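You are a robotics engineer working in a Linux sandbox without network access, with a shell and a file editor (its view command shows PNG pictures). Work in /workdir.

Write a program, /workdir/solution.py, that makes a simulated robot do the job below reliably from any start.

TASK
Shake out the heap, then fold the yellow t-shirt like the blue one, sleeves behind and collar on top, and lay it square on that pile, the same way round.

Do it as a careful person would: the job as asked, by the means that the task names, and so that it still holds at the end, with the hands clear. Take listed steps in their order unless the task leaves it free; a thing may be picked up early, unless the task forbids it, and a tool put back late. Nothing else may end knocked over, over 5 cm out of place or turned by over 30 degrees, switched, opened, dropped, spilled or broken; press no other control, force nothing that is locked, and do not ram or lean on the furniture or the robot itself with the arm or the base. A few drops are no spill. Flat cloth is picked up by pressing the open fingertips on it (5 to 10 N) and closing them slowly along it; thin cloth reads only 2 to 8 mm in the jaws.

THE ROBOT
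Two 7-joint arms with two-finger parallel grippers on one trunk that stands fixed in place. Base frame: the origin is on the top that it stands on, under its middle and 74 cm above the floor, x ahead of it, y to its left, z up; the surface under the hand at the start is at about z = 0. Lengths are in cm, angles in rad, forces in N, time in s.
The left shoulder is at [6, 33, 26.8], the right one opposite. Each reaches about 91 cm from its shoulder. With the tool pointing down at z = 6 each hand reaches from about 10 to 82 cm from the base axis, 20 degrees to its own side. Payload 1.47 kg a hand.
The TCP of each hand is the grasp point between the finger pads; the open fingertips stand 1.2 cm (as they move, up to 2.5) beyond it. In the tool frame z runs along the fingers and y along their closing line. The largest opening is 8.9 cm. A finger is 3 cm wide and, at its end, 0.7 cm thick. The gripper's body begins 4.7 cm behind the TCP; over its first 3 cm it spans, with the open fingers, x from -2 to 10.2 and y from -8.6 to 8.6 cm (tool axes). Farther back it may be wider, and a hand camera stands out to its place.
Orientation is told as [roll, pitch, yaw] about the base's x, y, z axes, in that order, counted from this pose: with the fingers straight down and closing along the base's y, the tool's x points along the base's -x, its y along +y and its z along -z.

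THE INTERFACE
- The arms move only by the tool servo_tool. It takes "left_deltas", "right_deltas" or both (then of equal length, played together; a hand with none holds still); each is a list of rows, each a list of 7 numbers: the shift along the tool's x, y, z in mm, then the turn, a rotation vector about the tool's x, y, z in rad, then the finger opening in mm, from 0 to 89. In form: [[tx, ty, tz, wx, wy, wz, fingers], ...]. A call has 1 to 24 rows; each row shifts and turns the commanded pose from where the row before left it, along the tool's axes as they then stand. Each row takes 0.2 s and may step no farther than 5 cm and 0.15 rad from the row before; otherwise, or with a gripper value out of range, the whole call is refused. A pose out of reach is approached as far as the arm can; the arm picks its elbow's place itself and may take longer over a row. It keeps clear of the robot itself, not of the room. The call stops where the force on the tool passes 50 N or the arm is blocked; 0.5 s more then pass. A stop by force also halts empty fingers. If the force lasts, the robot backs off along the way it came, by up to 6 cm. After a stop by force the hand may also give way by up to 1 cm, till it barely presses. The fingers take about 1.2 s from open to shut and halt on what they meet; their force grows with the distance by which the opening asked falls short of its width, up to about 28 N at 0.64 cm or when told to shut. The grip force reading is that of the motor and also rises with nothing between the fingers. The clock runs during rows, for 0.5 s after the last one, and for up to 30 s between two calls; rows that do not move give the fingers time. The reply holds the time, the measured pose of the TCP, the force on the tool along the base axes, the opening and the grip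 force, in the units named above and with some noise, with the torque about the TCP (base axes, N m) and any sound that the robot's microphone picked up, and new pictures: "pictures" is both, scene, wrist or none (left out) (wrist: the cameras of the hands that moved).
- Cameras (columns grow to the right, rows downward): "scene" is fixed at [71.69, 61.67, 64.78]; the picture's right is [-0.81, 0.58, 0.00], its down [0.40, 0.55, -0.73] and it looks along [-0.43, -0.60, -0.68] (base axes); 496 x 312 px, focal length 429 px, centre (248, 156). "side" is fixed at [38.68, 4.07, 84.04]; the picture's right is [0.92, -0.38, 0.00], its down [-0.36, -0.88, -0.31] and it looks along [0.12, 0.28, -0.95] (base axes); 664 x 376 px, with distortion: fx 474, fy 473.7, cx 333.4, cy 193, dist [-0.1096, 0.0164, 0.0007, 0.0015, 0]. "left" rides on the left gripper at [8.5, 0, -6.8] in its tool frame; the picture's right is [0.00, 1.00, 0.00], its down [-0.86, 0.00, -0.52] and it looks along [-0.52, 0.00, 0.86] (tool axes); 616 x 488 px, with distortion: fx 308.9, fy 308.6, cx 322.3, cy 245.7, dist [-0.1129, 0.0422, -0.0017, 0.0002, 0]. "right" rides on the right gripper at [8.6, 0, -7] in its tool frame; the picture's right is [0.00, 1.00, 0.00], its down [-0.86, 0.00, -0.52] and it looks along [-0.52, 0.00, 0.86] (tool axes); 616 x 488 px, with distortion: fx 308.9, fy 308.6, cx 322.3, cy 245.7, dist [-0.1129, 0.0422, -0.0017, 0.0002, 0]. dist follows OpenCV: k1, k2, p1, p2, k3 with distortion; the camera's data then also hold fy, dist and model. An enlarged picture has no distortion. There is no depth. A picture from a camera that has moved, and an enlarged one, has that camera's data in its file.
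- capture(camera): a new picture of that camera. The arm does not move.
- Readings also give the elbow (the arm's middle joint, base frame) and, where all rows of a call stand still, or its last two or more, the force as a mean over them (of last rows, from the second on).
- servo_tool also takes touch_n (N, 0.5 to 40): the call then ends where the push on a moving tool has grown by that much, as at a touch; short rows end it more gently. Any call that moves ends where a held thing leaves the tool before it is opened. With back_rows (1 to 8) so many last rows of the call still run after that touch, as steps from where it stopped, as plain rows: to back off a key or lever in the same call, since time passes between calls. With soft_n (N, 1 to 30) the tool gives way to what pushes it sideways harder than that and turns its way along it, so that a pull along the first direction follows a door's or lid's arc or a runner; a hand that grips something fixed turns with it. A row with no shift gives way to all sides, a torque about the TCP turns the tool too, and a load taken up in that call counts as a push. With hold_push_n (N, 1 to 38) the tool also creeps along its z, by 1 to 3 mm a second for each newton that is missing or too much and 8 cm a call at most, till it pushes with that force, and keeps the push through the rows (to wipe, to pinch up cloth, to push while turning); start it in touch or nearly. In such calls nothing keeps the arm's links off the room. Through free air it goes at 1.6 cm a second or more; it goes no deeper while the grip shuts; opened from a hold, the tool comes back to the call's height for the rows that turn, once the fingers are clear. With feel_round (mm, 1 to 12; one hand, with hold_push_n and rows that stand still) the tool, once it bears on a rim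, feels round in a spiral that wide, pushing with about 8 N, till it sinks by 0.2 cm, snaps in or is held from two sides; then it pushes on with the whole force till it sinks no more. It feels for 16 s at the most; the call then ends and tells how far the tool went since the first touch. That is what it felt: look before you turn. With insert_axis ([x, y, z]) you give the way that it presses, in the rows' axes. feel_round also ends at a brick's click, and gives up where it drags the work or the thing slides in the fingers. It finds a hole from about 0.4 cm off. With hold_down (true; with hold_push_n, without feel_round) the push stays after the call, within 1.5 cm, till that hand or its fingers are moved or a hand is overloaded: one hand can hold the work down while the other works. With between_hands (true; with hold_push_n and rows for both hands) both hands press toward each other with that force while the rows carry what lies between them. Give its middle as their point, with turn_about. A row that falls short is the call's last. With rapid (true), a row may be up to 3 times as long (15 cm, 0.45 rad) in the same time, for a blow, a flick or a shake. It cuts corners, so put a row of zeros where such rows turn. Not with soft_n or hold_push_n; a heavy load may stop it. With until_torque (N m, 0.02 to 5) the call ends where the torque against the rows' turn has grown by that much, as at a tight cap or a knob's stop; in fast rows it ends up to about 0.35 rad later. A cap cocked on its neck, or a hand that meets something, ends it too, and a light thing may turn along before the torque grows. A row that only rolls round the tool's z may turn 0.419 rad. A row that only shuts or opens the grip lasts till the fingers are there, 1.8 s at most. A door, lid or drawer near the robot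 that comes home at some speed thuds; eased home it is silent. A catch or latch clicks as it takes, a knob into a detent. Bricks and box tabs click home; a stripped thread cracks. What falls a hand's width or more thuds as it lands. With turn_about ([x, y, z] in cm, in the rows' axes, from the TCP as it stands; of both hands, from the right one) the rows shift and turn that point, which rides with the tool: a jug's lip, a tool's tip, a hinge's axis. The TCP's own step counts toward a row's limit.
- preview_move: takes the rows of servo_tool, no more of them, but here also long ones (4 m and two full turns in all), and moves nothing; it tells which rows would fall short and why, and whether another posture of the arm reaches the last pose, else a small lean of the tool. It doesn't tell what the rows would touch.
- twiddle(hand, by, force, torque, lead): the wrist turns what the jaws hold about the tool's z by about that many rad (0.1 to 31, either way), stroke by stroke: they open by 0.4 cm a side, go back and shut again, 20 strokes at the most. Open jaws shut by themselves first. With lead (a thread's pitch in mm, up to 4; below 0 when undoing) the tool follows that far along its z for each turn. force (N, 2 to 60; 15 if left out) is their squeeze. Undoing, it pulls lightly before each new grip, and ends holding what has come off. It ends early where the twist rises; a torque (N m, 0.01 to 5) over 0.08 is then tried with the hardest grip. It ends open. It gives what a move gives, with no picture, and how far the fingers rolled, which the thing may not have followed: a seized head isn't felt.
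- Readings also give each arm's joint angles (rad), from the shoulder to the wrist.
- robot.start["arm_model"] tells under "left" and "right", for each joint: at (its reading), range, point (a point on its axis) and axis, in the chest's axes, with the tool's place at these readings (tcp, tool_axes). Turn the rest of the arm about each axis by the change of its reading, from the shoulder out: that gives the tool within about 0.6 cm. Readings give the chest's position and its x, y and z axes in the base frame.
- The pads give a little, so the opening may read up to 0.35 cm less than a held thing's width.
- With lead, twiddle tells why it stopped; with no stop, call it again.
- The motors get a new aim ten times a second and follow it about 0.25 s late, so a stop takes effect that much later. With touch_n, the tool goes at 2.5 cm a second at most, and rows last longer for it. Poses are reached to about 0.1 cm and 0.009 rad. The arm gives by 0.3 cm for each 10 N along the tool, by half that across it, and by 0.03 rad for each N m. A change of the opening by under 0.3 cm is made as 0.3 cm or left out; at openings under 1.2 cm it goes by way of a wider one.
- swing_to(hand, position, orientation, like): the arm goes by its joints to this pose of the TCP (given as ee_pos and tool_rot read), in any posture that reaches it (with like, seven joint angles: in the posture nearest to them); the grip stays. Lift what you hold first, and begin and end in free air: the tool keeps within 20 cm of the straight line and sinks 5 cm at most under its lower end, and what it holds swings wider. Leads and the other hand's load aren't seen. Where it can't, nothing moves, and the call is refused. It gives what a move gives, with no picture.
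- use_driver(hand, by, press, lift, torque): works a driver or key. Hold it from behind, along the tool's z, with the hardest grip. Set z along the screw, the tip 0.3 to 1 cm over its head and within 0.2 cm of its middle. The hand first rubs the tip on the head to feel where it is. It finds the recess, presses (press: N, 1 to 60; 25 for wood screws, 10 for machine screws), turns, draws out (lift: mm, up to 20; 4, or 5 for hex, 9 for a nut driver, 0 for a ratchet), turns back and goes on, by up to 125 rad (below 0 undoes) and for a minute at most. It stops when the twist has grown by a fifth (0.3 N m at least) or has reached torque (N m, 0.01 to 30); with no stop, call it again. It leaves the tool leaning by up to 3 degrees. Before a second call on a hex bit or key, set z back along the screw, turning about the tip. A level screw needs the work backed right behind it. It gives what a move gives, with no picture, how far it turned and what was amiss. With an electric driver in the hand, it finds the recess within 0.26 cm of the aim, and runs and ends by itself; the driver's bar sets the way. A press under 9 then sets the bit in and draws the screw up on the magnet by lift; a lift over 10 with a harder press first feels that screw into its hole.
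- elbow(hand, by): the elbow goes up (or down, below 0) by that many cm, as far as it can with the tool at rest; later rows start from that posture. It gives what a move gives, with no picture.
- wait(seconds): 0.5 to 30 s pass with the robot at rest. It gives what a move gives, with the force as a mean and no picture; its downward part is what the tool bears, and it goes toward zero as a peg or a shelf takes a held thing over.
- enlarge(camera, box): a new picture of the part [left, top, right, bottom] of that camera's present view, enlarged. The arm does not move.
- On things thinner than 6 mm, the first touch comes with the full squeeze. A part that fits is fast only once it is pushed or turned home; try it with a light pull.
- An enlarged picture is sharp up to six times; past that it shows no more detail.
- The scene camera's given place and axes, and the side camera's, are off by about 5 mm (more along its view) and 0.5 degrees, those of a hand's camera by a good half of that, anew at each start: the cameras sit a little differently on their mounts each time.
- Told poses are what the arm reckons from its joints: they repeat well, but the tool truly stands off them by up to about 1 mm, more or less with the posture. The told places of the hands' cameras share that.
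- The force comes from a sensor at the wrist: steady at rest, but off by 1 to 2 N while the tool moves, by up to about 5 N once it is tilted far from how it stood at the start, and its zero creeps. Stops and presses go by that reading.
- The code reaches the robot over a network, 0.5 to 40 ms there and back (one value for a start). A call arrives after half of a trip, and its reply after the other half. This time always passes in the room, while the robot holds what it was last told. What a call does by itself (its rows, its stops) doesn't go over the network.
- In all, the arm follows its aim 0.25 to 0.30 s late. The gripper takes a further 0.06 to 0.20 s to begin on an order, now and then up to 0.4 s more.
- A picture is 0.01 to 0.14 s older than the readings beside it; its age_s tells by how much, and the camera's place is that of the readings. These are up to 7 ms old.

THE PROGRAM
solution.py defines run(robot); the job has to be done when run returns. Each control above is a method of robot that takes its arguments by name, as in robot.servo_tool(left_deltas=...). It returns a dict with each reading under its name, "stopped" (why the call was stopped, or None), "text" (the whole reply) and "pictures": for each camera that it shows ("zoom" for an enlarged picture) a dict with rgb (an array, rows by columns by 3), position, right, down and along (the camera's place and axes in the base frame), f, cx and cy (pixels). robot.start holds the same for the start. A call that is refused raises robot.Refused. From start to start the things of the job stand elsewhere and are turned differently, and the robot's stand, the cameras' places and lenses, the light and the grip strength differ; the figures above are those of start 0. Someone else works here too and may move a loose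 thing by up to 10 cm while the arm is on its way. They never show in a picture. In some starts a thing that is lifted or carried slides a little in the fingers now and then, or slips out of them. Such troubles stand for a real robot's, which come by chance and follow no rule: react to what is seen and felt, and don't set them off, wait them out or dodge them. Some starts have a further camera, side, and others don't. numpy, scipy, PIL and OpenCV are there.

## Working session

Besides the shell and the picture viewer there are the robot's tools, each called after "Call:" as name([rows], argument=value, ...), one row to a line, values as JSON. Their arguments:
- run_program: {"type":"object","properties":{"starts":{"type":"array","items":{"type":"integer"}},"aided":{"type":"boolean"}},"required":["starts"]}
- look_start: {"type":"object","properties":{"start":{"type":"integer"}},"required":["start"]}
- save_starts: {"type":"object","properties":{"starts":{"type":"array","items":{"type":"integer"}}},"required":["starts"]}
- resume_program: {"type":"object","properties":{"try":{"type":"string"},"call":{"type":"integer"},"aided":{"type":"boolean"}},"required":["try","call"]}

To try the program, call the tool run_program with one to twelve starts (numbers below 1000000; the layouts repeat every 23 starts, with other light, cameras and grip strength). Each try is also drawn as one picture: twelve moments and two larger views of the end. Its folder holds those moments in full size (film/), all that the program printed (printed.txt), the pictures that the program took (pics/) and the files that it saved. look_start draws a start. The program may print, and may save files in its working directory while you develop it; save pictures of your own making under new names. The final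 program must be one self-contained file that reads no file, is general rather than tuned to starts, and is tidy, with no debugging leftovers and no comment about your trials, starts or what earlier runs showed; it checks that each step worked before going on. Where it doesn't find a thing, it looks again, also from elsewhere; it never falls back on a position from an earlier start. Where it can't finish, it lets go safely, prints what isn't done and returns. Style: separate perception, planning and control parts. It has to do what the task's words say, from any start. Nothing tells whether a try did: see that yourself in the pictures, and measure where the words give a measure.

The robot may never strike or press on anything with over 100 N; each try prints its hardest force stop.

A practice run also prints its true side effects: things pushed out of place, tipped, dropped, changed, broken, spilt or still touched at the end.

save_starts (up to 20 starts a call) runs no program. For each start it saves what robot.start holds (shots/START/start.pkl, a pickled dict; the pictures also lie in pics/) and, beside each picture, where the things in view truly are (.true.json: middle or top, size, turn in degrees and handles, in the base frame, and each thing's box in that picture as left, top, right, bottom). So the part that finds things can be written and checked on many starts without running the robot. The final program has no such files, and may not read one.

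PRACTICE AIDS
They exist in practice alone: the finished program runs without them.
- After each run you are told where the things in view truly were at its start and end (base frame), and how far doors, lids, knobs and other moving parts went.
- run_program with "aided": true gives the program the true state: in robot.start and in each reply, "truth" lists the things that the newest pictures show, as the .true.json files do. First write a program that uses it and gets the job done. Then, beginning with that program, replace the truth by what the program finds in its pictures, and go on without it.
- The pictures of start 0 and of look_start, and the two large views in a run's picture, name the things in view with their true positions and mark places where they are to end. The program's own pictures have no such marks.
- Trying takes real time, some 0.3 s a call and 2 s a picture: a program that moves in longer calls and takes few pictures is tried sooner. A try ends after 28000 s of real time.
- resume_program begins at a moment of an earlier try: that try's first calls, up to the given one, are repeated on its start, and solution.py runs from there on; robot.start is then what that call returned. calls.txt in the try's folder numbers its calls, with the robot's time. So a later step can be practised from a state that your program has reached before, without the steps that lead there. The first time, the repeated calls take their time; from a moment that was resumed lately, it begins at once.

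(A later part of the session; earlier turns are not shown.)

View /workdir/view/m_scene0.png

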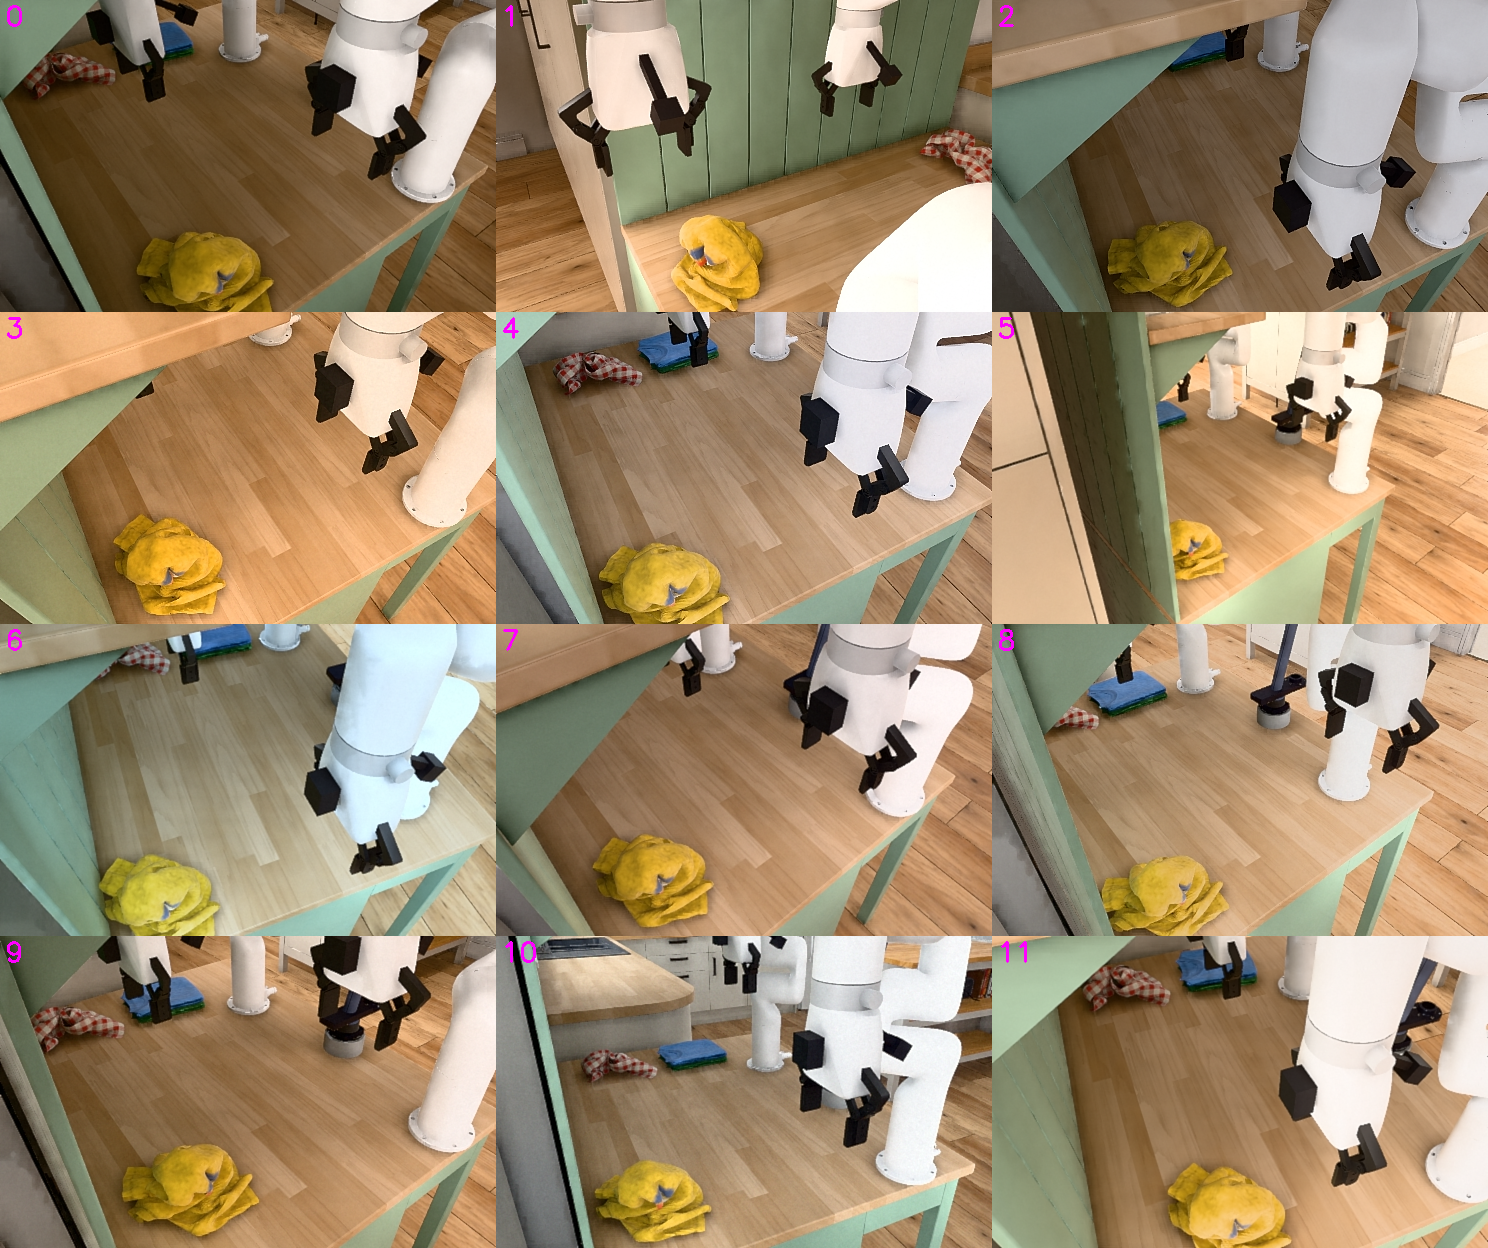

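View /workdir/view/m_scene1.png

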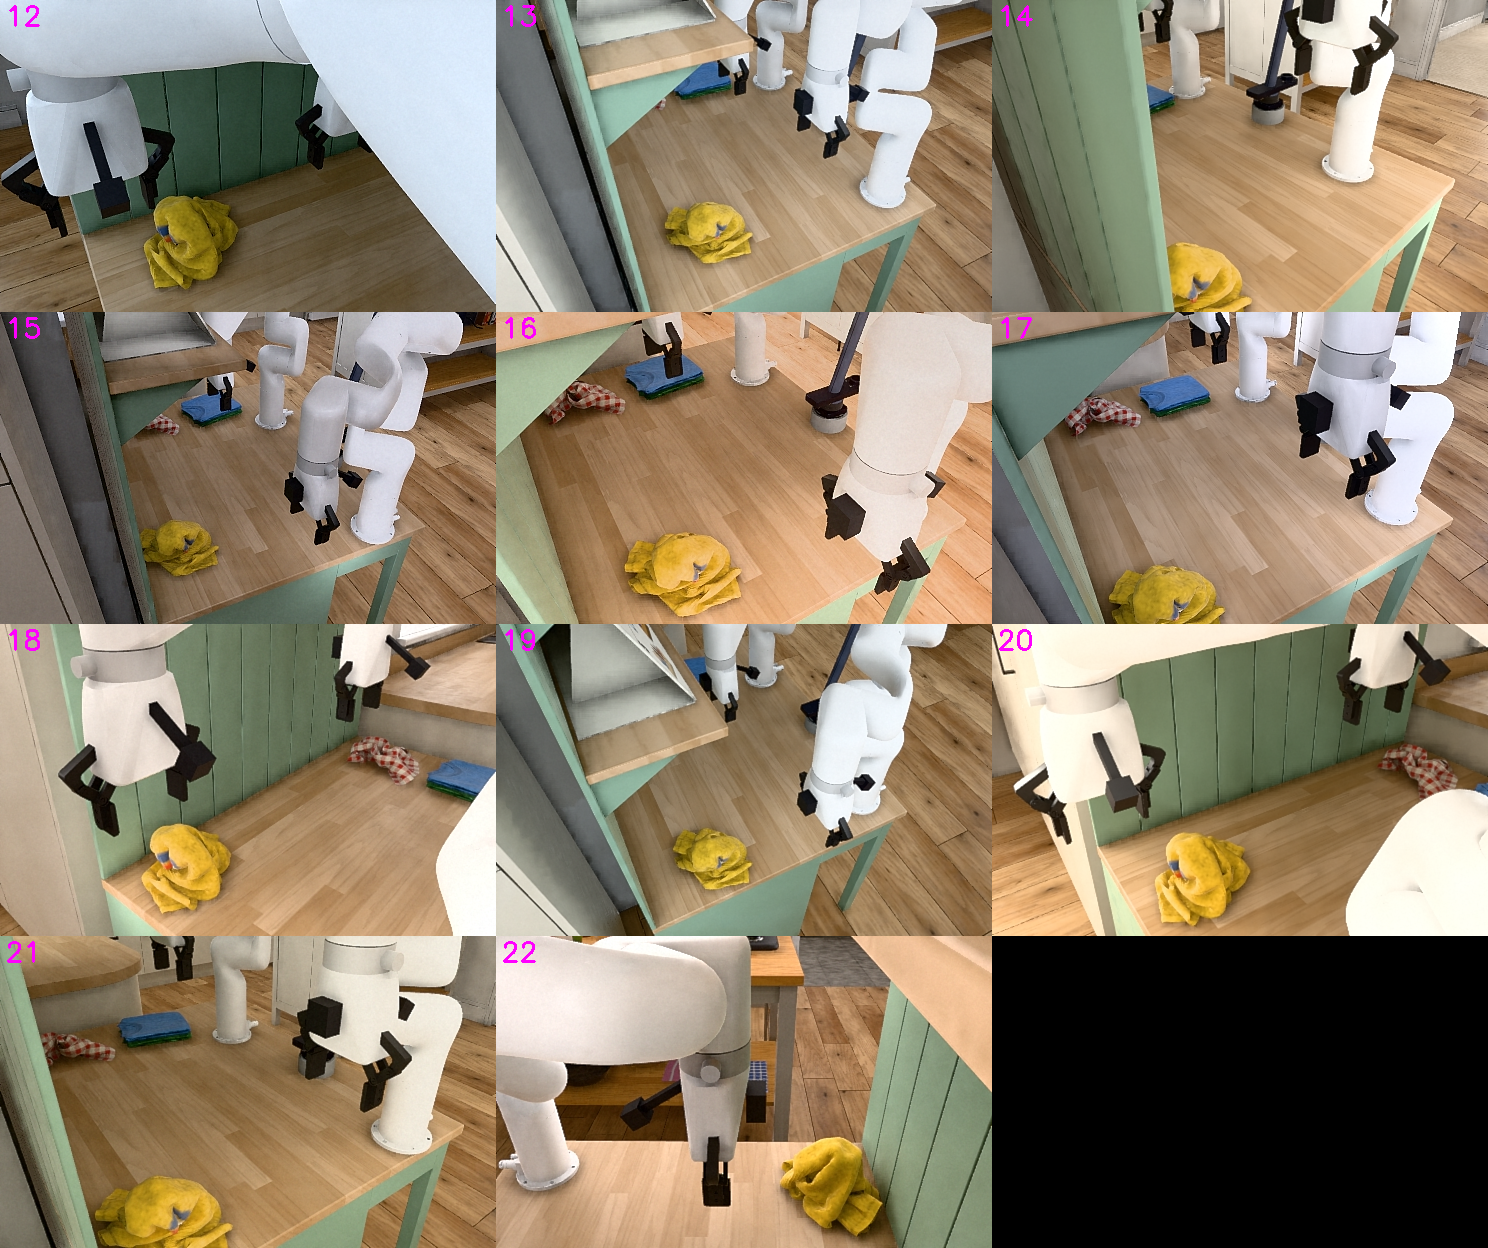

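View /workdir/view/m_side0.png

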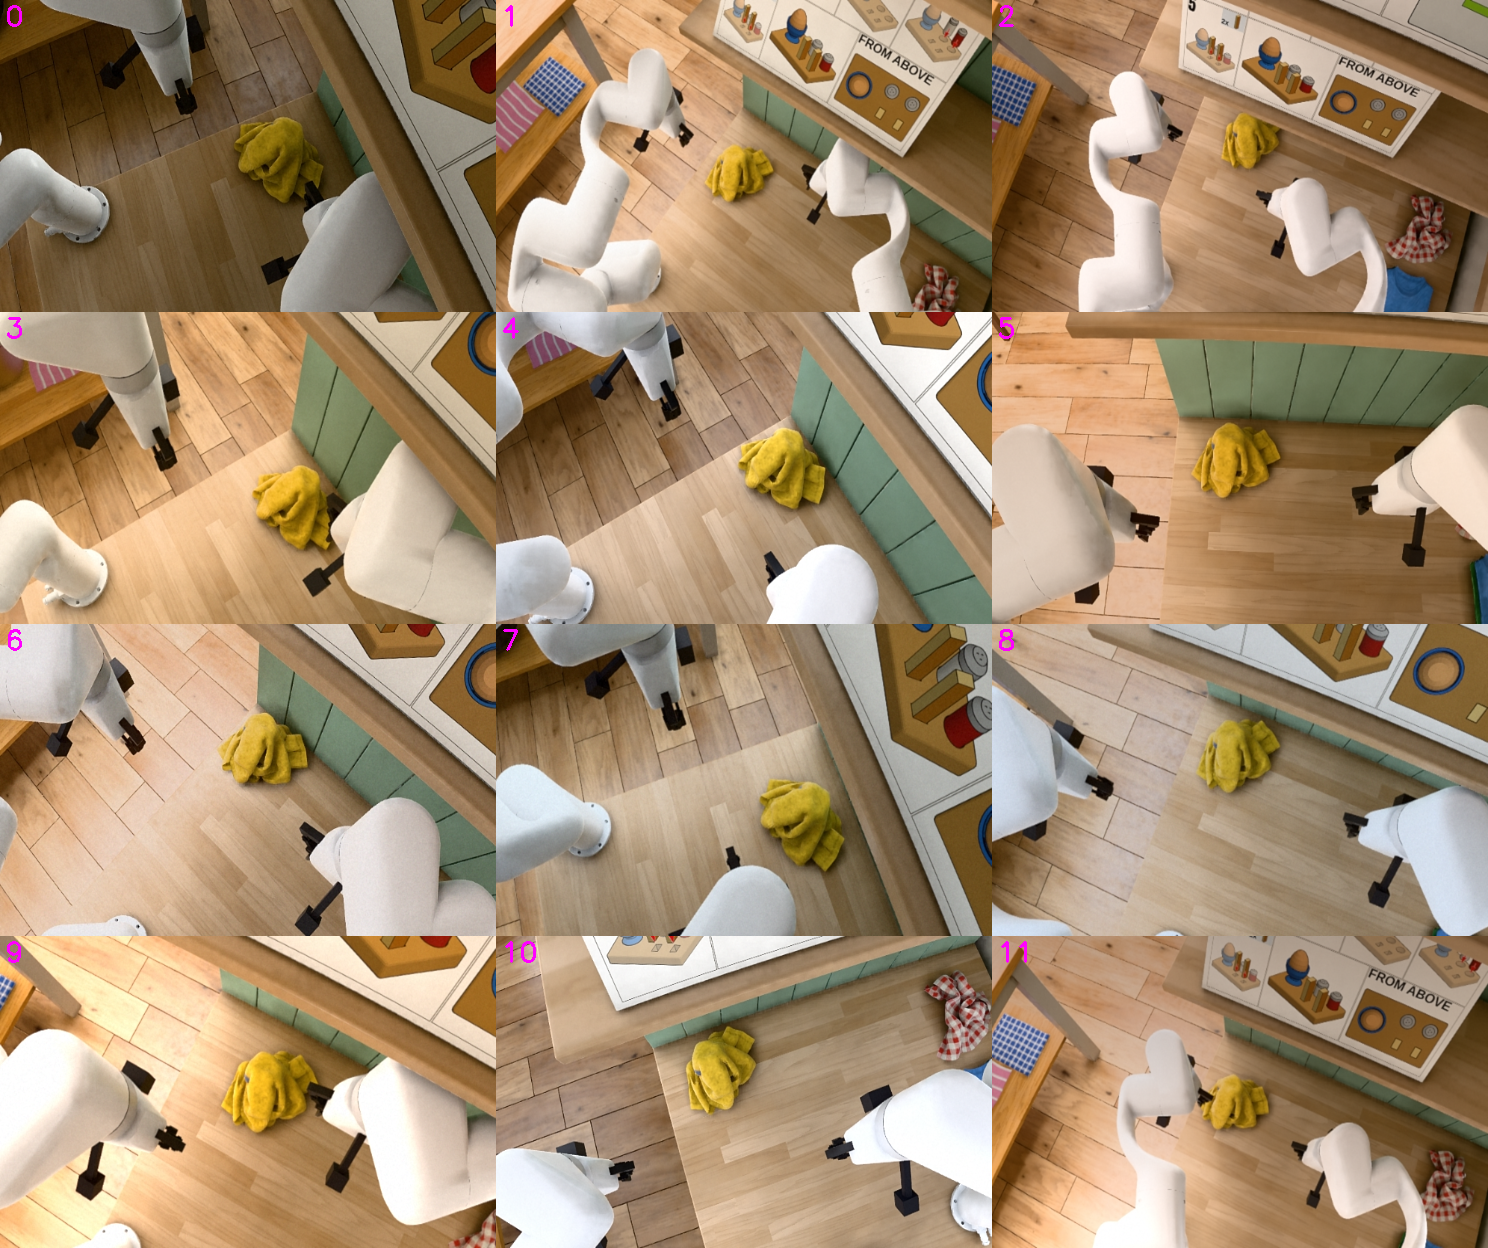

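```bash
cd /workdir; cat > dev/info.py <<'E'
import pickle, numpy as np, cv2, json
for i in range(23):
    d=pickle.load(open(f'shots/{i}/start.pkl','rb'))
    t=json.load(open(f'shots/{i}/pics/000_scene.true.json'))['things'][0]
    s=d['pictures']['side']
    c=np.array(t['centre']); n=np.array(t['neck'])-c
    oc=np.array(t['own_corners'])-c
    print(i,s['position'],s['along'],s['f'],s['rgb'].shape, d['pictures']['left']['f'],d['pictures']['left']['rgb'].shape, 'neck ang %.0f r %.1f'%(np.degrees(np.arctan2(n[1],n[0])),np.hypot(n[0],n[1])), np.round(np.hypot(oc[:,0],oc[:,1]),1), d['arm_model']['left']['point'][0], d['chest position'], d['left_tool_rot'],d['right_tool_rot'])
E
python3 dev/info.py
```

```text
0 [38.68  4.07 84.04] [ 0.1173  0.2828 -0.952 ] 474.0 (376, 664, 3) 308.9 (488, 616, 3) neck ang -24 r 8.8 [ 7.8  0.7 11.1  9.4] [6.0, 33.0, 0.0] [0.01, 0.0, 26.79] [0.0, 0.0, -0.002] [-0.001, 0.0, 0.0]
1 [ 15.71  -1.69 119.58] [ 0.3103  0.2188 -0.9251] 474.0 (376, 664, 3) 308.9 (488, 616, 3) neck ang -1 r 8.7 [ 7.9  0.7 11.1  9.4] [6.0, 33.0, 0.0] [0.0, -0.02, 26.81] [0.0, 0.0, 0.0] [0.0, -0.002, 0.0]
2 [ 30.81  11.05 123.99] [ 0.1546  0.0602 -0.9861] 474.0 (376, 664, 3) 308.9 (488, 616, 3) neck ang 3 r 8.7 [ 8.   0.8 11.   9.5] [6.0, 33.0, 0.0] [-0.0, -0.01, 26.8] [0.0, 0.0, 0.0] [0.002, 0.0, -0.002]
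3 [29.6  -4.88 84.66] [ 0.2535  0.4075 -0.8773] 474.0 (376, 664, 3) 308.9 (488, 616, 3) neck ang -35 r 8.7 [ 8.   0.8 11.   9.5] [6.0, 33.0, 0.0] [0.0, -0.01, 26.79] [0.0, 0.0, 0.0] [0.0, 0.0, -0.002]
4 [37.72  3.58 85.09] [ 0.2114  0.3514 -0.912 ] 474.0 (376, 664, 3) 308.9 (488, 616, 3) neck ang -23 r 8.8 [ 7.9  0.7 11.1  9.4] [6.0, 33.0, 0.0] [-0.0, 0.01, 26.79] [0.0, 0.0, 0.0] [0.0, 0.0, 0.0]
5 [29.29 22.99 92.05] [ 0.3317  0.0118 -0.9433] 474.0 (376, 664, 3) 308.9 (488, 616, 3) neck ang -33 r 8.7 [ 7.9  0.8 11.   9.5] [6.0, 33.0, 0.0] [0.01, 0.01, 26.8] [0.0, 0.0, 0.0] [0.0, 0.0, 0.0]
6 [31.92 15.18 88.71] [ 0.2352  0.2123 -0.9485] 474.0 (376, 664, 3) 308.9 (488, 616, 3) neck ang -13 r 8.7 [ 7.8  0.7 11.1  9.4] [6.0, 33.0, 0.0] [0.0, 0.0, 26.8] [0.0, 0.0, -0.002] [0.0, 0.0, 0.0]
7 [39.03  3.48 86.85] [ 0.101   0.2886 -0.9521] 474.0 (376, 664, 3) 308.9 (488, 616, 3) neck ang -32 r 8.6 [ 8.   0.8 11.1  9.4] [6.0, 33.0, 0.0] [0.01, 0.01, 26.81] [0.0, 0.0, -0.002] [0.0, 0.0, -0.002]
8 [33.51 22.83 97.41] [ 0.1911  0.0744 -0.9787] 474.0 (376, 664, 3) 308.9 (488, 616, 3) neck ang -6 r 8.6 [ 8.   0.8 11.   9.5] [6.0, 33.0, 0.0] [0.02, -0.01, 26.81] [0.0, 0.0, 0.0] [0.0, 0.0, -0.002]
9 [36.79 13.2  87.4 ] [ 0.1671  0.0852 -0.9822] 474.0 (376, 664, 3) 308.9 (488, 616, 3) neck ang -7 r 8.7 [ 8.   0.8 11.1  9.5] [6.0, 33.0, 0.0] [-0.0, 0.0, 26.79] [0.004, 0.0, 0.002] [0.0, 0.0, 0.0]
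10 [33.32 23.1  95.91] [ 0.186  -0.0614 -0.9806] 474.0 (376, 664, 3) 308.9 (488, 616, 3) neck ang -17 r 8.7 [ 7.9  0.7 11.   9.5] [6.0, 33.0, 0.0] [0.02, -0.0, 26.79] [0.0, 0.002, 0.0] [0.0, 0.0, 0.0]
11 [ 21.69  10.52 120.07] [ 0.2512  0.1091 -0.9618] 474.0 (376, 664, 3) 308.9 (488, 616, 3) neck ang -29 r 8.7 [ 7.9  0.7 11.1  9.5] [6.0, 33.0, 0.0] [0.01, 0.0, 26.8] [0.0, 0.0, -0.002] [0.0, 0.0, -0.002]
12 [ 22.08   0.18 115.68] [ 0.3163  0.2481 -0.9157] 474.0 (376, 664, 3) 308.9 (488, 616, 3) neck ang -13 r 8.6 [ 7.9  0.8 11.   9.5] [6.0, 33.0, 0.0] [0.0, 0.0, 26.79] [-0.002, 0.0, 0.0] [-0.003, 0.0, -0.002]
13 [27.36  2.65 83.95] [ 0.3703  0.3509 -0.8601] 474.0 (376, 664, 3) 308.9 (488, 616, 3) neck ang -16 r 8.7 [ 7.9  0.7 11.1  9.4] [6.0, 33.0, 0.0] [0.01, 0.01, 26.79] [0.0, -0.002, 0.0] [0.002, 0.0, -0.002]
14 [24.   32.53 89.21] [ 0.3643 -0.0107 -0.9312] 474.0 (376, 664, 3) 308.9 (488, 616, 3) neck ang -39 r 8.7 [ 7.9  0.8 11.   9.5] [6.0, 33.0, 0.0] [0.0, -0.0, 26.8] [0.0, 0.0, -0.002] [0.0, 0.0, -0.002]
15 [29.42 25.7  91.57] [ 0.2549 -0.1036 -0.9614] 474.0 (376, 664, 3) 308.9 (488, 616, 3) neck ang -8 r 8.7 [ 7.9  0.7 11.   9.5] [6.0, 33.0, 0.0] [-0.0, -0.01, 26.8] [0.0, 0.0, 0.001] [0.0, 0.0, 0.0]
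16 [34.88  4.51 88.02] [ 0.247   0.3199 -0.9147] 474.0 (376, 664, 3) 308.9 (488, 616, 3) neck ang -14 r 8.7 [ 7.9  0.8 11.   9.5] [6.0, 33.0, 0.0] [0.01, -0.01, 26.8] [0.0, 0.0, 0.0] [0.0, 0.0, 0.002]
17 [28.7  29.06 91.18] [ 0.3441 -0.0903 -0.9346] 474.0 (376, 664, 3) 308.9 (488, 616, 3) neck ang -19 r 8.7 [ 8.   0.8 11.   9.5] [6.0, 33.0, 0.0] [-0.02, 0.0, 26.79] [0.0, 0.0, -0.002] [0.0, 0.0, 0.0]
18 [30.28  8.61 88.72] [ 0.2503  0.1818 -0.9509] 474.0 (376, 664, 3) 308.9 (488, 616, 3) neck ang -24 r 8.7 [ 7.9  0.7 11.   9.4] [6.0, 33.0, 0.0] [-0.0, 0.0, 26.79] [0.0, 0.0, 0.0] [0.0, 0.0, 0.002]
19 [43.75 29.48 94.5 ] [ 0.0929 -0.0948 -0.9912] 474.0 (376, 664, 3) 308.9 (488, 616, 3) neck ang -22 r 8.7 [ 7.9  0.7 11.1  9.4] [6.0, 33.0, 0.0] [0.0, 0.0, 26.79] [0.0, 0.0, 0.002] [0.0, -0.002, -0.002]
20 [42.25 19.33 93.88] [ 0.1329  0.0745 -0.9883] 474.0 (376, 664, 3) 308.9 (488, 616, 3) neck ang -24 r 8.7 [ 8.   0.8 11.   9.5] [6.0, 33.0, 0.0] [0.0, -0.0, 26.79] [0.0, 0.0, -0.002] [-0.004, -0.002, -0.002]
21 [36.38 10.96 91.46] [ 0.1488  0.1415 -0.9787] 474.0 (376, 664, 3) 308.9 (488, 616, 3) neck ang -24 r 8.7 [ 7.9  0.7 11.1  9.4] [6.0, 33.0, 0.0] [-0.0, -0.0, 26.81] [0.0, 0.0, 0.0] [0.0, 0.0, 0.0]
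22 [33.03 14.99 90.91] [ 0.2875  0.1278 -0.9492] 474.0 (376, 664, 3) 308.9 (488, 616, 3) neck ang -23 r 8.7 [ 7.9  0.7 11.1  9.4] [6.0, 33.0, 0.0] [-0.02, -0.01, 26.8] [0.002, 0.0, 0.0] [0.0, 0.0, -0.002]
```

```bash
cd /workdir; cat > dev/base.py <<'E'
import math, time, pickle
import numpy as np
import cv2
from scipy.spatial.transform import Rotation as Rot

DOWN = np.diag([-1.0, 1.0, -1.0])
HANDS = ("left", "right")

def tool_axes(roll=0.0, pitch=0.0, yaw=0.0):
    return Rot.from_euler("xyz", [roll, pitch, yaw]).as_matrix() @ DOWN

class Bot:
    def __init__(s, robot):
        s.r = robot
        s.last = robot.start
        s.grip = {h: min(89.0, s.last[h + "_width"] * 10) for h in HANDS}
        for h in HANDS:
            if s.grip[h] < 10: s.grip[h] = 0.0
        s.shots = []
        s.t0 = time.time()
    def pos(s, h): return np.array(s.last[h + "_ee_pos"], float)
    def axes(s, h): return tool_axes(*s.last[h + "_tool_rot"])
    def note(s, rep):
        if "left_ee_pos" in rep: s.last = rep
        return rep
    def show(s, tag=""):
        l = s.last
        print(tag, "t=%.1f wall=%.0f" % (l["t"], time.time() - s.t0), "stop:", l.get("stopped"))
        for h in HANDS:
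            print("   ", h, l[h + "_ee_pos"], l[h + "_tool_rot"], "F", l[h + "_contact_force"], "w", l[h + "_width"], "gf", l[h + "_grasp_force"], "q", l[h + "_joint angles"], "el", l[h+"_elbow"])
    def rows(s, h, poses):
        p, R = s.pos(h), s.axes(h)
        out = []
        for q, Q, g in poses:
            out.append([*(R.T @ (q - p) * 10), *Rot.from_matrix(R.T @ Q).as_rotvec(), g])
            p, R = q, Q
        return [[float(v) for v in r] for r in out]
    def play(s, paths, **kw):
        n = max(len(v) for v in paths.values())
        paths = {h: v + [v[-1]] * (n - len(v)) for h, v in paths.items()}
        for i in range(0, n, 24):
            a = {h + "_deltas": s.rows(h, v[i:i + 24]) for h, v in paths.items()}
            rep = s.note(s.r.servo_tool(**a, **kw))
            for h, v in paths.items(): s.grip[h] = v[min(n, i + 24) - 1][2]
            if rep["stopped"]:
                s.show("STOP"); print(rep["text"].splitlines()[0:3]); break
        return rep
    def line(s, goals, step=4.5, turn=0.135, start=None):
        """goals: hand -> (p, R or None, grip or None)"""
        st = {h: (start[h] if start else (s.pos(h), s.axes(h), s.grip[h])) for h in goals}
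        gl = {}
        n = 1
        for h, g in goals.items():
            g = list(g) + [None] * (3 - len(g))
            p = st[h][0] if g[0] is None else np.array(g[0], float)
            R = st[h][1] if g[1] is None else g[1]
            w = st[h][2] if g[2] is None else g[2]
            rv = Rot.from_matrix(st[h][1].T @ R).as_rotvec()
            gl[h] = (p, rv, w)
            n = max(n, math.ceil(np.linalg.norm(p - st[h][0]) / step), math.ceil(np.linalg.norm(rv) / turn))
        return {h: [(st[h][0] + (p - st[h][0]) * k / n, st[h][1] @ Rot.from_rotvec(rv * k / n).as_matrix(), w) for k in range(1, n + 1)] for h, (p, rv, w) in gl.items()}
    def chain(s, legs, step=4.5):
        paths = None
        for leg in legs:
            leg = dict(leg); st = leg.pop("step", step)
            part = s.line(leg, st, start=paths and {h: paths[h][-1] for h in leg})
            paths = part if paths is None else {h: paths[h] + part[h] for h in paths}
        return paths
    def go(s, step=4.5, kw=None, **goals):
        return s.play(s.line(goals, step), **(kw or {}))
    def shot(s, cam):
        rep = s.r.capture(camera=cam)
        pic = rep["pictures"][cam]
        s.shots.append((cam, pic, rep.get("truth")))
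        return pic
    def save(s):
        pickle.dump(s.shots, open("shots.pkl", "wb"))
E
cat > dev/e1.py <<'E'
def run(robot):
    b = Bot(robot)
    b.show("start")
    print(robot.start.get("truth"))
    b.go(right=([35, -40, 32], tool_axes(0, 0.3, 0)), left=([35, 25, 40], tool_axes(0, 0.3, 0)))
    b.show("a"); print(b.last["text"]); print(b.last.keys())
    b.shot("right"); b.shot("left"); b.shot("scene")
    b.show("pics")
    b.go(right=([33, -50, 22], tool_axes(0, 0.54, 0)), left=([42, 0, 40], tool_axes(0, 0.54, 0)))
    b.show("b")
    b.shot("right"); b.shot("left"); b.shot("side")
    b.go(right=([35, -30, 40], tool_axes(0, -0.7, 0)), left=([35, 20, 40], tool_axes(0, -0.7, 0)))
    b.show("c")
    b.shot("right"); b.shot("left")
    b.go(right=([35, -35, 50], tool_axes(0, -1.1, 0)), left=([35, 25, 50], tool_axes(0, -1.1, 0)))
    b.show("d")
    b.shot("right"); b.shot("left")
    b.save()
E
cat dev/base.py dev/e1.py > solution.py
```

```text
(no output)
```

Call:
run_program(starts=[8], aided=true)

```text
start 8: the program ran to its end; ended at 8 s after 14 calls; force stops 0; side effects: none; picture: runs/003_start8/film.png
truly, at the start (base frame, cm): yellow t-shirt middle [58.5, 34.7, 3.2], its own corners (two of the hem, then the upper outer ends) [[50.7, 33.1, 0.1], [57.8, 35.0, 0.1], [64.8, 25.7, 0.1], [51.9, 41.5, 0.1]], the middle of its top edge [67.1, 33.8, 0.5], 21% lying open
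truly, at the end (base frame, cm): yellow t-shirt middle [58.5, 34.7, 3.2], its own corners (two of the hem, then the upper outer ends) [[50.7, 33.1, 0.1], [57.8, 35.0, 0.1], [64.8, 25.7, 0.1], [51.9, 41.5, 0.1]], the middle of its top edge [67.1, 33.8, 0.5], 21% lying open
e_pos', 'left_tool_rot', 'left_contact_force', 'left_torque', 'left_width', 'left_grasp_force', 'left_joint angles', 'left_elbow', 'right_ee_pos', 'right_tool_rot', 'right_contact_force', 'right_torque', 'right_width', 'right_grasp_force', 'right_joint angles', 'right_elbow', "left joints allow a turn about the tool's z of", "right joints allow a turn about the tool's z of", 'chest position', 'chest axes', 'truth', 'pictures'])
pics t=2.6 wall=8 stop: None
    left [34.99, 24.99, 39.93] [0.005, 0.297, 0.003] F [-0.3, -0.1, -0.7] w 8.89 gf 0.0 q [-0.92, -0.525, 0.792, 1.813, 0.318, 1.998, 2.981] el [2.01, 21.61, 53.99]
    right [34.96, -40.04, 31.84] [0.009, 0.298, 0.005] F [-0.3, -0.4, -0.1] w 8.89 gf 0.0 q [0.641, -0.482, -0.654, 2.098, -0.258, 1.738, -3.065] el [-0.0, -41.5, 54.7]
STOP t=3.9 wall=10 stop: stopped in row 4 (left hand): the arm was blocked; the commanded pose is now the measured one
    left [36.82, 18.17, 40.31] [0.007, 0.359, 0.009] F [-0.7, 0.1, -0.5] w 8.89 gf 0.1 q [-1.234, -0.565, 1.114, 1.62, 0.473, 2.124, 3.053] el [5.91, 18.52, 52.79]
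    right [34.45, -43.03, 29.05] [0.0, 0.374, 0.0] F [-0.1, -0.1, -0.2] w 8.89 gf 0.1 q [0.799, -0.494, -0.859, 2.115, -0.346, 1.751, -3.063] el [1.32, -43.6, 54.18]
['t: 3.9', 'left_ee_pos: [36.82, 18.17, 40.31]', 'left_tool_rot: [0.007, 0.359, 0.009]']
b t=3.9 wall=10 stop: stopped in row 4 (left hand): the arm was blocked; the commanded pose is now the measured one
    left [36.82, 18.17, 40.31] [0.007, 0.359, 0.009] F [-0.7, 0.1, -0.5] w 8.89 gf 0.1 q [-1.234, -0.565, 1.114, 1.62, 0.473, 2.124, 3.053] el [5.91, 18.52, 52.79]
    right [34.45, -43.03, 29.05] [0.0, 0.374, 0.0] F [-0.1, -0.1, -0.2] w 8.89 gf 0.1 q [0.799, -0.494, -0.859, 2.115, -0.346, 1.751, -3.063] el [1.32, -43.6, 54.18]
c t=6.4 wall=16 stop: None
    left [35.04, 20.02, 39.98] [-0.007, -0.697, 0.002] F [1.0, -0.7, 0.0] w 8.89 gf 0.1 q [-0.785, -1.536, 0.543, 2.499, 0.906, 1.431, 2.77] el [-12.7, 10.51, 32.3]
    right [34.91, -29.89, 40.08] [0.002, -0.702, -0.002] F [-0.1, 0.7, 0.2] w 8.89 gf 0.1 q [0.675, -1.25, -0.213, 2.616, -0.59, 1.173, -2.531] el [-13.72, -50.2, 40.9]
d t=7.9 wall=21 stop: None
    left [34.94, 25.01, 49.99] [0.01, -1.098, -0.003] F [1.8, -1.2, 0.3] w 8.89 gf 0.1 q [-0.805, -1.595, 0.37, 2.553, 0.977, 1.168, 2.632] el [-13.0, 10.5, 31.0]
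    right [35.0, -35.03, 49.97] [-0.007, -1.096, 0.009] F [0.0, 0.9, 0.2] w 8.89 gf 0.0 q [0.628, -1.447, -0.251, 2.609, -0.794, 0.986, -2.597] el [-16.31, -50.81, 35.5]
```

```bash
cd /workdir; ls -R runs | head -60; cat runs/003_start8/printed.txt | head -50; cat runs/003_start8/calls.txt
```

```text
runs:
003_start8

runs/003_start8:
calls.txt
film
film.png
pics
printed.txt
shots.pkl
solution.py

runs/003_start8/film:
00_0s.png
01_0s.png
02_3s.png
03_3s.png
04_3s.png
05_3s.png
06_8s.png
07_8s.png
08_8s.png
09_8s.png
10_8s.png
11_8s.png

runs/003_start8/pics:
000_left.json
000_left.png
000_right.json
000_right.png
000_scene.json
000_scene.png
000_side.json
000_side.png
002_right.json
002_right.png
003_left.json
003_left.png
004_scene.json
004_scene.png
006_right.json
006_right.png
007_left.json
007_left.png
008_side.json
008_side.png
010_right.json
010_right.png
011_left.json
011_left.png
014_right.json
014_right.png
015_left.json
015_left.png
start t=0.0 wall=0 stop: None
    left [35.35, 54.2, 37.26] [0.0, 0.0, 0.0] F [0.0, 0.0, 0.0] w 8.89 gf 0.0 q [-0.918, -0.393, 0.225, 2.002, 0.086, 1.524, 2.429] el [3.01, 27.09, 55.8]
    right [46.29, 0.97, 31.26] [0.0, 0.0, -0.002] F [0.0, 0.0, 0.0] w 8.89 gf 0.1 q [0.532, 0.168, 0.187, 1.597, -0.031, 1.381, -2.417] el [14.09, -27.11, 54.81]
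[{'name': 'yellow t-shirt', 'centre': [58.5, 34.7, 3.2], 'corners': [[65.0, 23.8, 0.9], [69.0, 31.9, 0.2], [49.9, 43.5, 0.3], [47.7, 38.3, 0.4]], 'top_z': 11.1, 'own_corners': [[50.7, 33.1, 0.1], [57.8, 35.0, 0.1], [64.8, 25.7, 0.1], [51.9, 41.5, 0.1]], 'lies_open': 0.21, 'neck': [67.1, 33.8, 0.5]}]
a t=2.6 wall=4 stop: None
    left [34.99, 24.99, 39.93] [0.005, 0.297, 0.003] F [-0.3, -0.1, -0.7] w 8.89 gf 0.0 q [-0.92, -0.525, 0.792, 1.813, 0.318, 1.998, 2.981] el [2.01, 21.61, 53.99]
    right [34.96, -40.04, 31.84] [0.009, 0.298, 0.005] F [-0.3, -0.4, -0.1] w 8.89 gf 0.0 q [0.641, -0.482, -0.654, 2.098, -0.258, 1.738, -3.065] el [-0.0, -41.5, 54.7]
t: 2.6
left_ee_pos: [34.99, 24.99, 39.93]
left_tool_rot: [0.005, 0.297, 0.003]
left_contact_force: [-0.3, -0.1, -0.7]
left_torque: [-0.01, -0.02, 0.0]
left_width: 8.89
left_grasp_force: 0.0
left_joint angles: [-0.92, -0.525, 0.792, 1.813, 0.318, 1.998, 2.981]
left_elbow: [2.01, 21.61, 53.99]
right_ee_pos: [34.96, -40.04, 31.84]
right_tool_rot: [0.009, 0.298, 0.005]
right_contact_force: [-0.3, -0.4, -0.1]
right_torque: [0.06, -0.03, -0.01]
right_width: 8.89
right_grasp_force: 0.0
right_joint angles: [0.641, -0.482, -0.654, 2.098, -0.258, 1.738, -3.065]
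right_elbow: [-0.0, -41.5, 54.7]
left joints allow a turn about the tool's z of: [6.283, -1.047]
right joints allow a turn about the tool's z of: [6.283, -1.222]
chest position: [0.02, -0.01, 26.81]
chest axes: [[1.0, -0.0001, 0.0], [0.0001, 1.0, 0.0], [0.0, 0.0, 1.0]]
dict_keys(['stopped', 'text', 't', 'left_ee_pos', 'left_tool_rot', 'left_contact_force', 'left_torque', 'left_width', 'left_grasp_force', 'left_joint angles', 'left_elbow', 'right_ee_pos', 'right_tool_rot', 'right_contact_force', 'right_torque', 'right_width', 'right_grasp_force', 'right_joint angles', 'right_elbow', "left joints allow a turn about the tool's z of", "right joints allow a turn about the tool's z of", 'chest position', 'chest axes', 'truth', 'pictures'])
pics t=2.6 wall=8 stop: None
    left [34.99, 24.99, 39.93] [0.005, 0.297, 0.003] F [-0.3, -0.1, -0.7] w 8.89 gf 0.0 q [-0.92, -0.525, 0.792, 1.813, 0.318, 1.998, 2.981] el [2.01, 21.61, 53.99]
    right [34.96, -40.04, 31.84] [0.009, 0.298, 0.005] F [-0.3, -0.4, -0.1] w 8.89 gf 0.0 q [0.641, -0.482, -0.654, 2.098, -0.258, 1.738, -3.065] el [-0.0, -41.5, 54.7]
STOP t=3.9 wall=10 stop: stopped in row 4 (left hand): the arm was blocked; the commanded pose is now the measured one
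    left [36.82, 18.17, 40.31] [0.007, 0.359, 0.009] F [-0.7, 0.1, -0.5] w 8.89 gf 0.1 q [-1.234, -0.565, 1.114, 1.62, 0.473, 2.124, 3.053] el [5.91, 18.52, 52.79]
    right [34.45, -43.03, 29.05] [0.0, 0.374, 0.0] F [-0.1, -0.1, -0.2] w 8.89 gf 0.1 q [0.799, -0.494, -0.859, 2.115, -0.346, 1.751, -3.063] el [1.32, -43.6, 54.18]
['t: 3.9', 'left_ee_pos: [36.82, 18.17, 40.31]', 'left_tool_rot: [0.007, 0.359, 0.009]']
b t=3.9 wall=10 stop: stopped in row 4 (left hand): the arm was blocked; the commanded pose is now the measured one
    left [36.82, 18.17, 40.31] [0.007, 0.359, 0.009] F [-0.7, 0.1, -0.5] w 8.89 gf 0.1 q [-1.234, -0.565, 1.114, 1.62, 0.473, 2.124, 3.053] el [5.91, 18.52, 52.79]
    right [34.45, -43.03, 29.05] [0.0, 0.374, 0.0] F [-0.1, -0.1, -0.2] w 8.89 gf 0.1 q [0.799, -0.494, -0.859, 2.115, -0.346, 1.751, -3.063] el [1.32, -43.6, 54.18]
c t=6.4 wall=16 stop: None
    left [35.04, 20.02, 39.98] [-0.007, -0.697, 0.002] F [1.0, -0.7, 0.0] w 8.89 gf 0.1 q [-0.785, -1.536, 0.543, 2.499, 0.906, 1.431, 2.77] el [-12.7, 10.51, 32.3]
    right [34.91, -29.89, 40.08] [0.002, -0.702, -0.002] F [-0.1, 0.7, 0.2] w 8.89 gf 0.1 q [0.675, -1.25, -0.213, 2.616, -0.59, 1.173, -2.531] el [-13.72, -50.2, 40.9]
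d t=7.9 wall=21 stop: None
    left [34.94, 25.01, 49.99] [0.01, -1.098, -0.003] F [1.8, -1.2, 0.3] w 8.89 gf 0.1 q [-0.805, -1.595, 0.37, 2.553, 0.977, 1.168, 2.632] el [-13.0, 10.5, 31.0]
    right [35.0, -35.03, 49.97] [-0.007, -1.096, 0.009] F [0.0, 0.9, 0.2] w 8.89 gf 0.0 q [0.628, -1.447, -0.251, 2.609, -0.794, 0.986, -2.597] el [-16.31, -50.81, 35.5]
1 2.6 s servo_tool
2 2.6 s capture
3 2.7 s capture
4 2.7 s capture
5 3.9 s servo_tool
6 3.9 s capture
7 4.0 s capture
8 4.0 s capture
9 6.4 s servo_tool
10 6.4 s capture
11 6.5 s capture
12 7.9 s servo_tool
13 7.9 s capture
14 8.0 s capture
```

View /workdir/runs/003_start8/film.png

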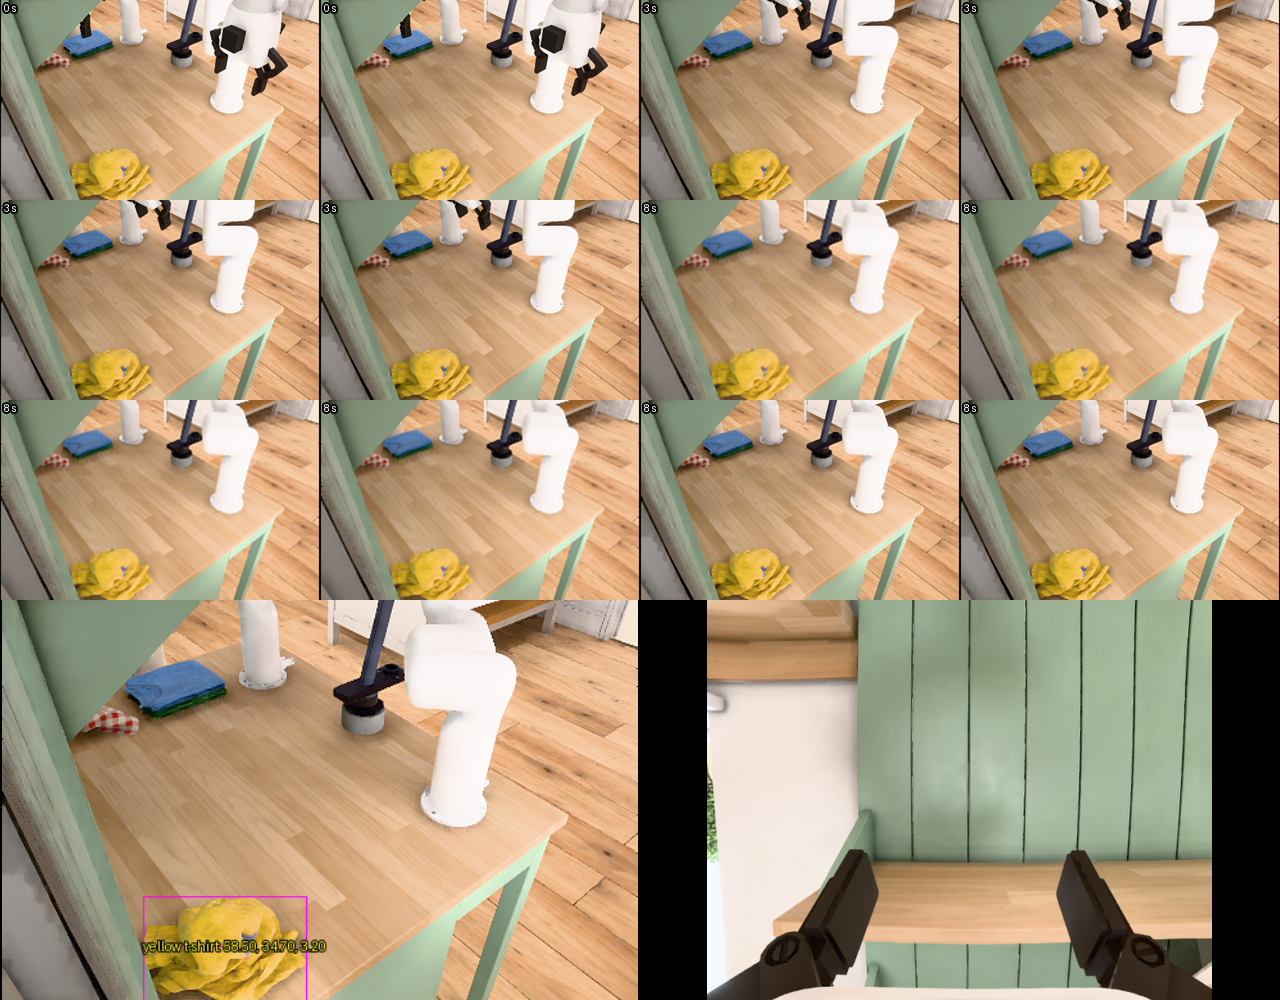

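```bash
cd /workdir; cat > dev/sheet.py <<'E'
import sys, glob, numpy as np, cv2
def sheet(files,out,cols=3,w=500):
    ims=[]
    for f in files:
        im=cv2.imread(f); h=int(w*0.8)
        s=min(w/im.shape[1],h/im.shape[0]); im=cv2.resize(im,None,fx=s,fy=s,interpolation=cv2.INTER_AREA)
        c=np.zeros((h,w,3),np.uint8); c[:im.shape[0],:im.shape[1]]=im[:h,:w]
        cv2.putText(c,f.split('/')[-1][:-4] if len(set(x.split('/')[1] for x in files))==1 else f.split('/')[1]+' '+f.split('/')[-1][:-4],(4,16),0,0.5,(255,0,255),1); ims.append(c)
    while len(ims)%cols: ims.append(np.zeros_like(ims[0]))
    cv2.imwrite(out,np.vstack([np.hstack(ims[i:i+cols]) for i in range(0,len(ims),cols)]))
if __name__=='__main__':
    sheet(sys.argv[4:],sys.argv[1],int(sys.argv[2]),int(sys.argv[3]))
E
python3 dev/sheet.py view/a.png 3 520 $(ls runs/003_start8/pics/*.png | grep -v 000_)
```

```text
(no output)
```

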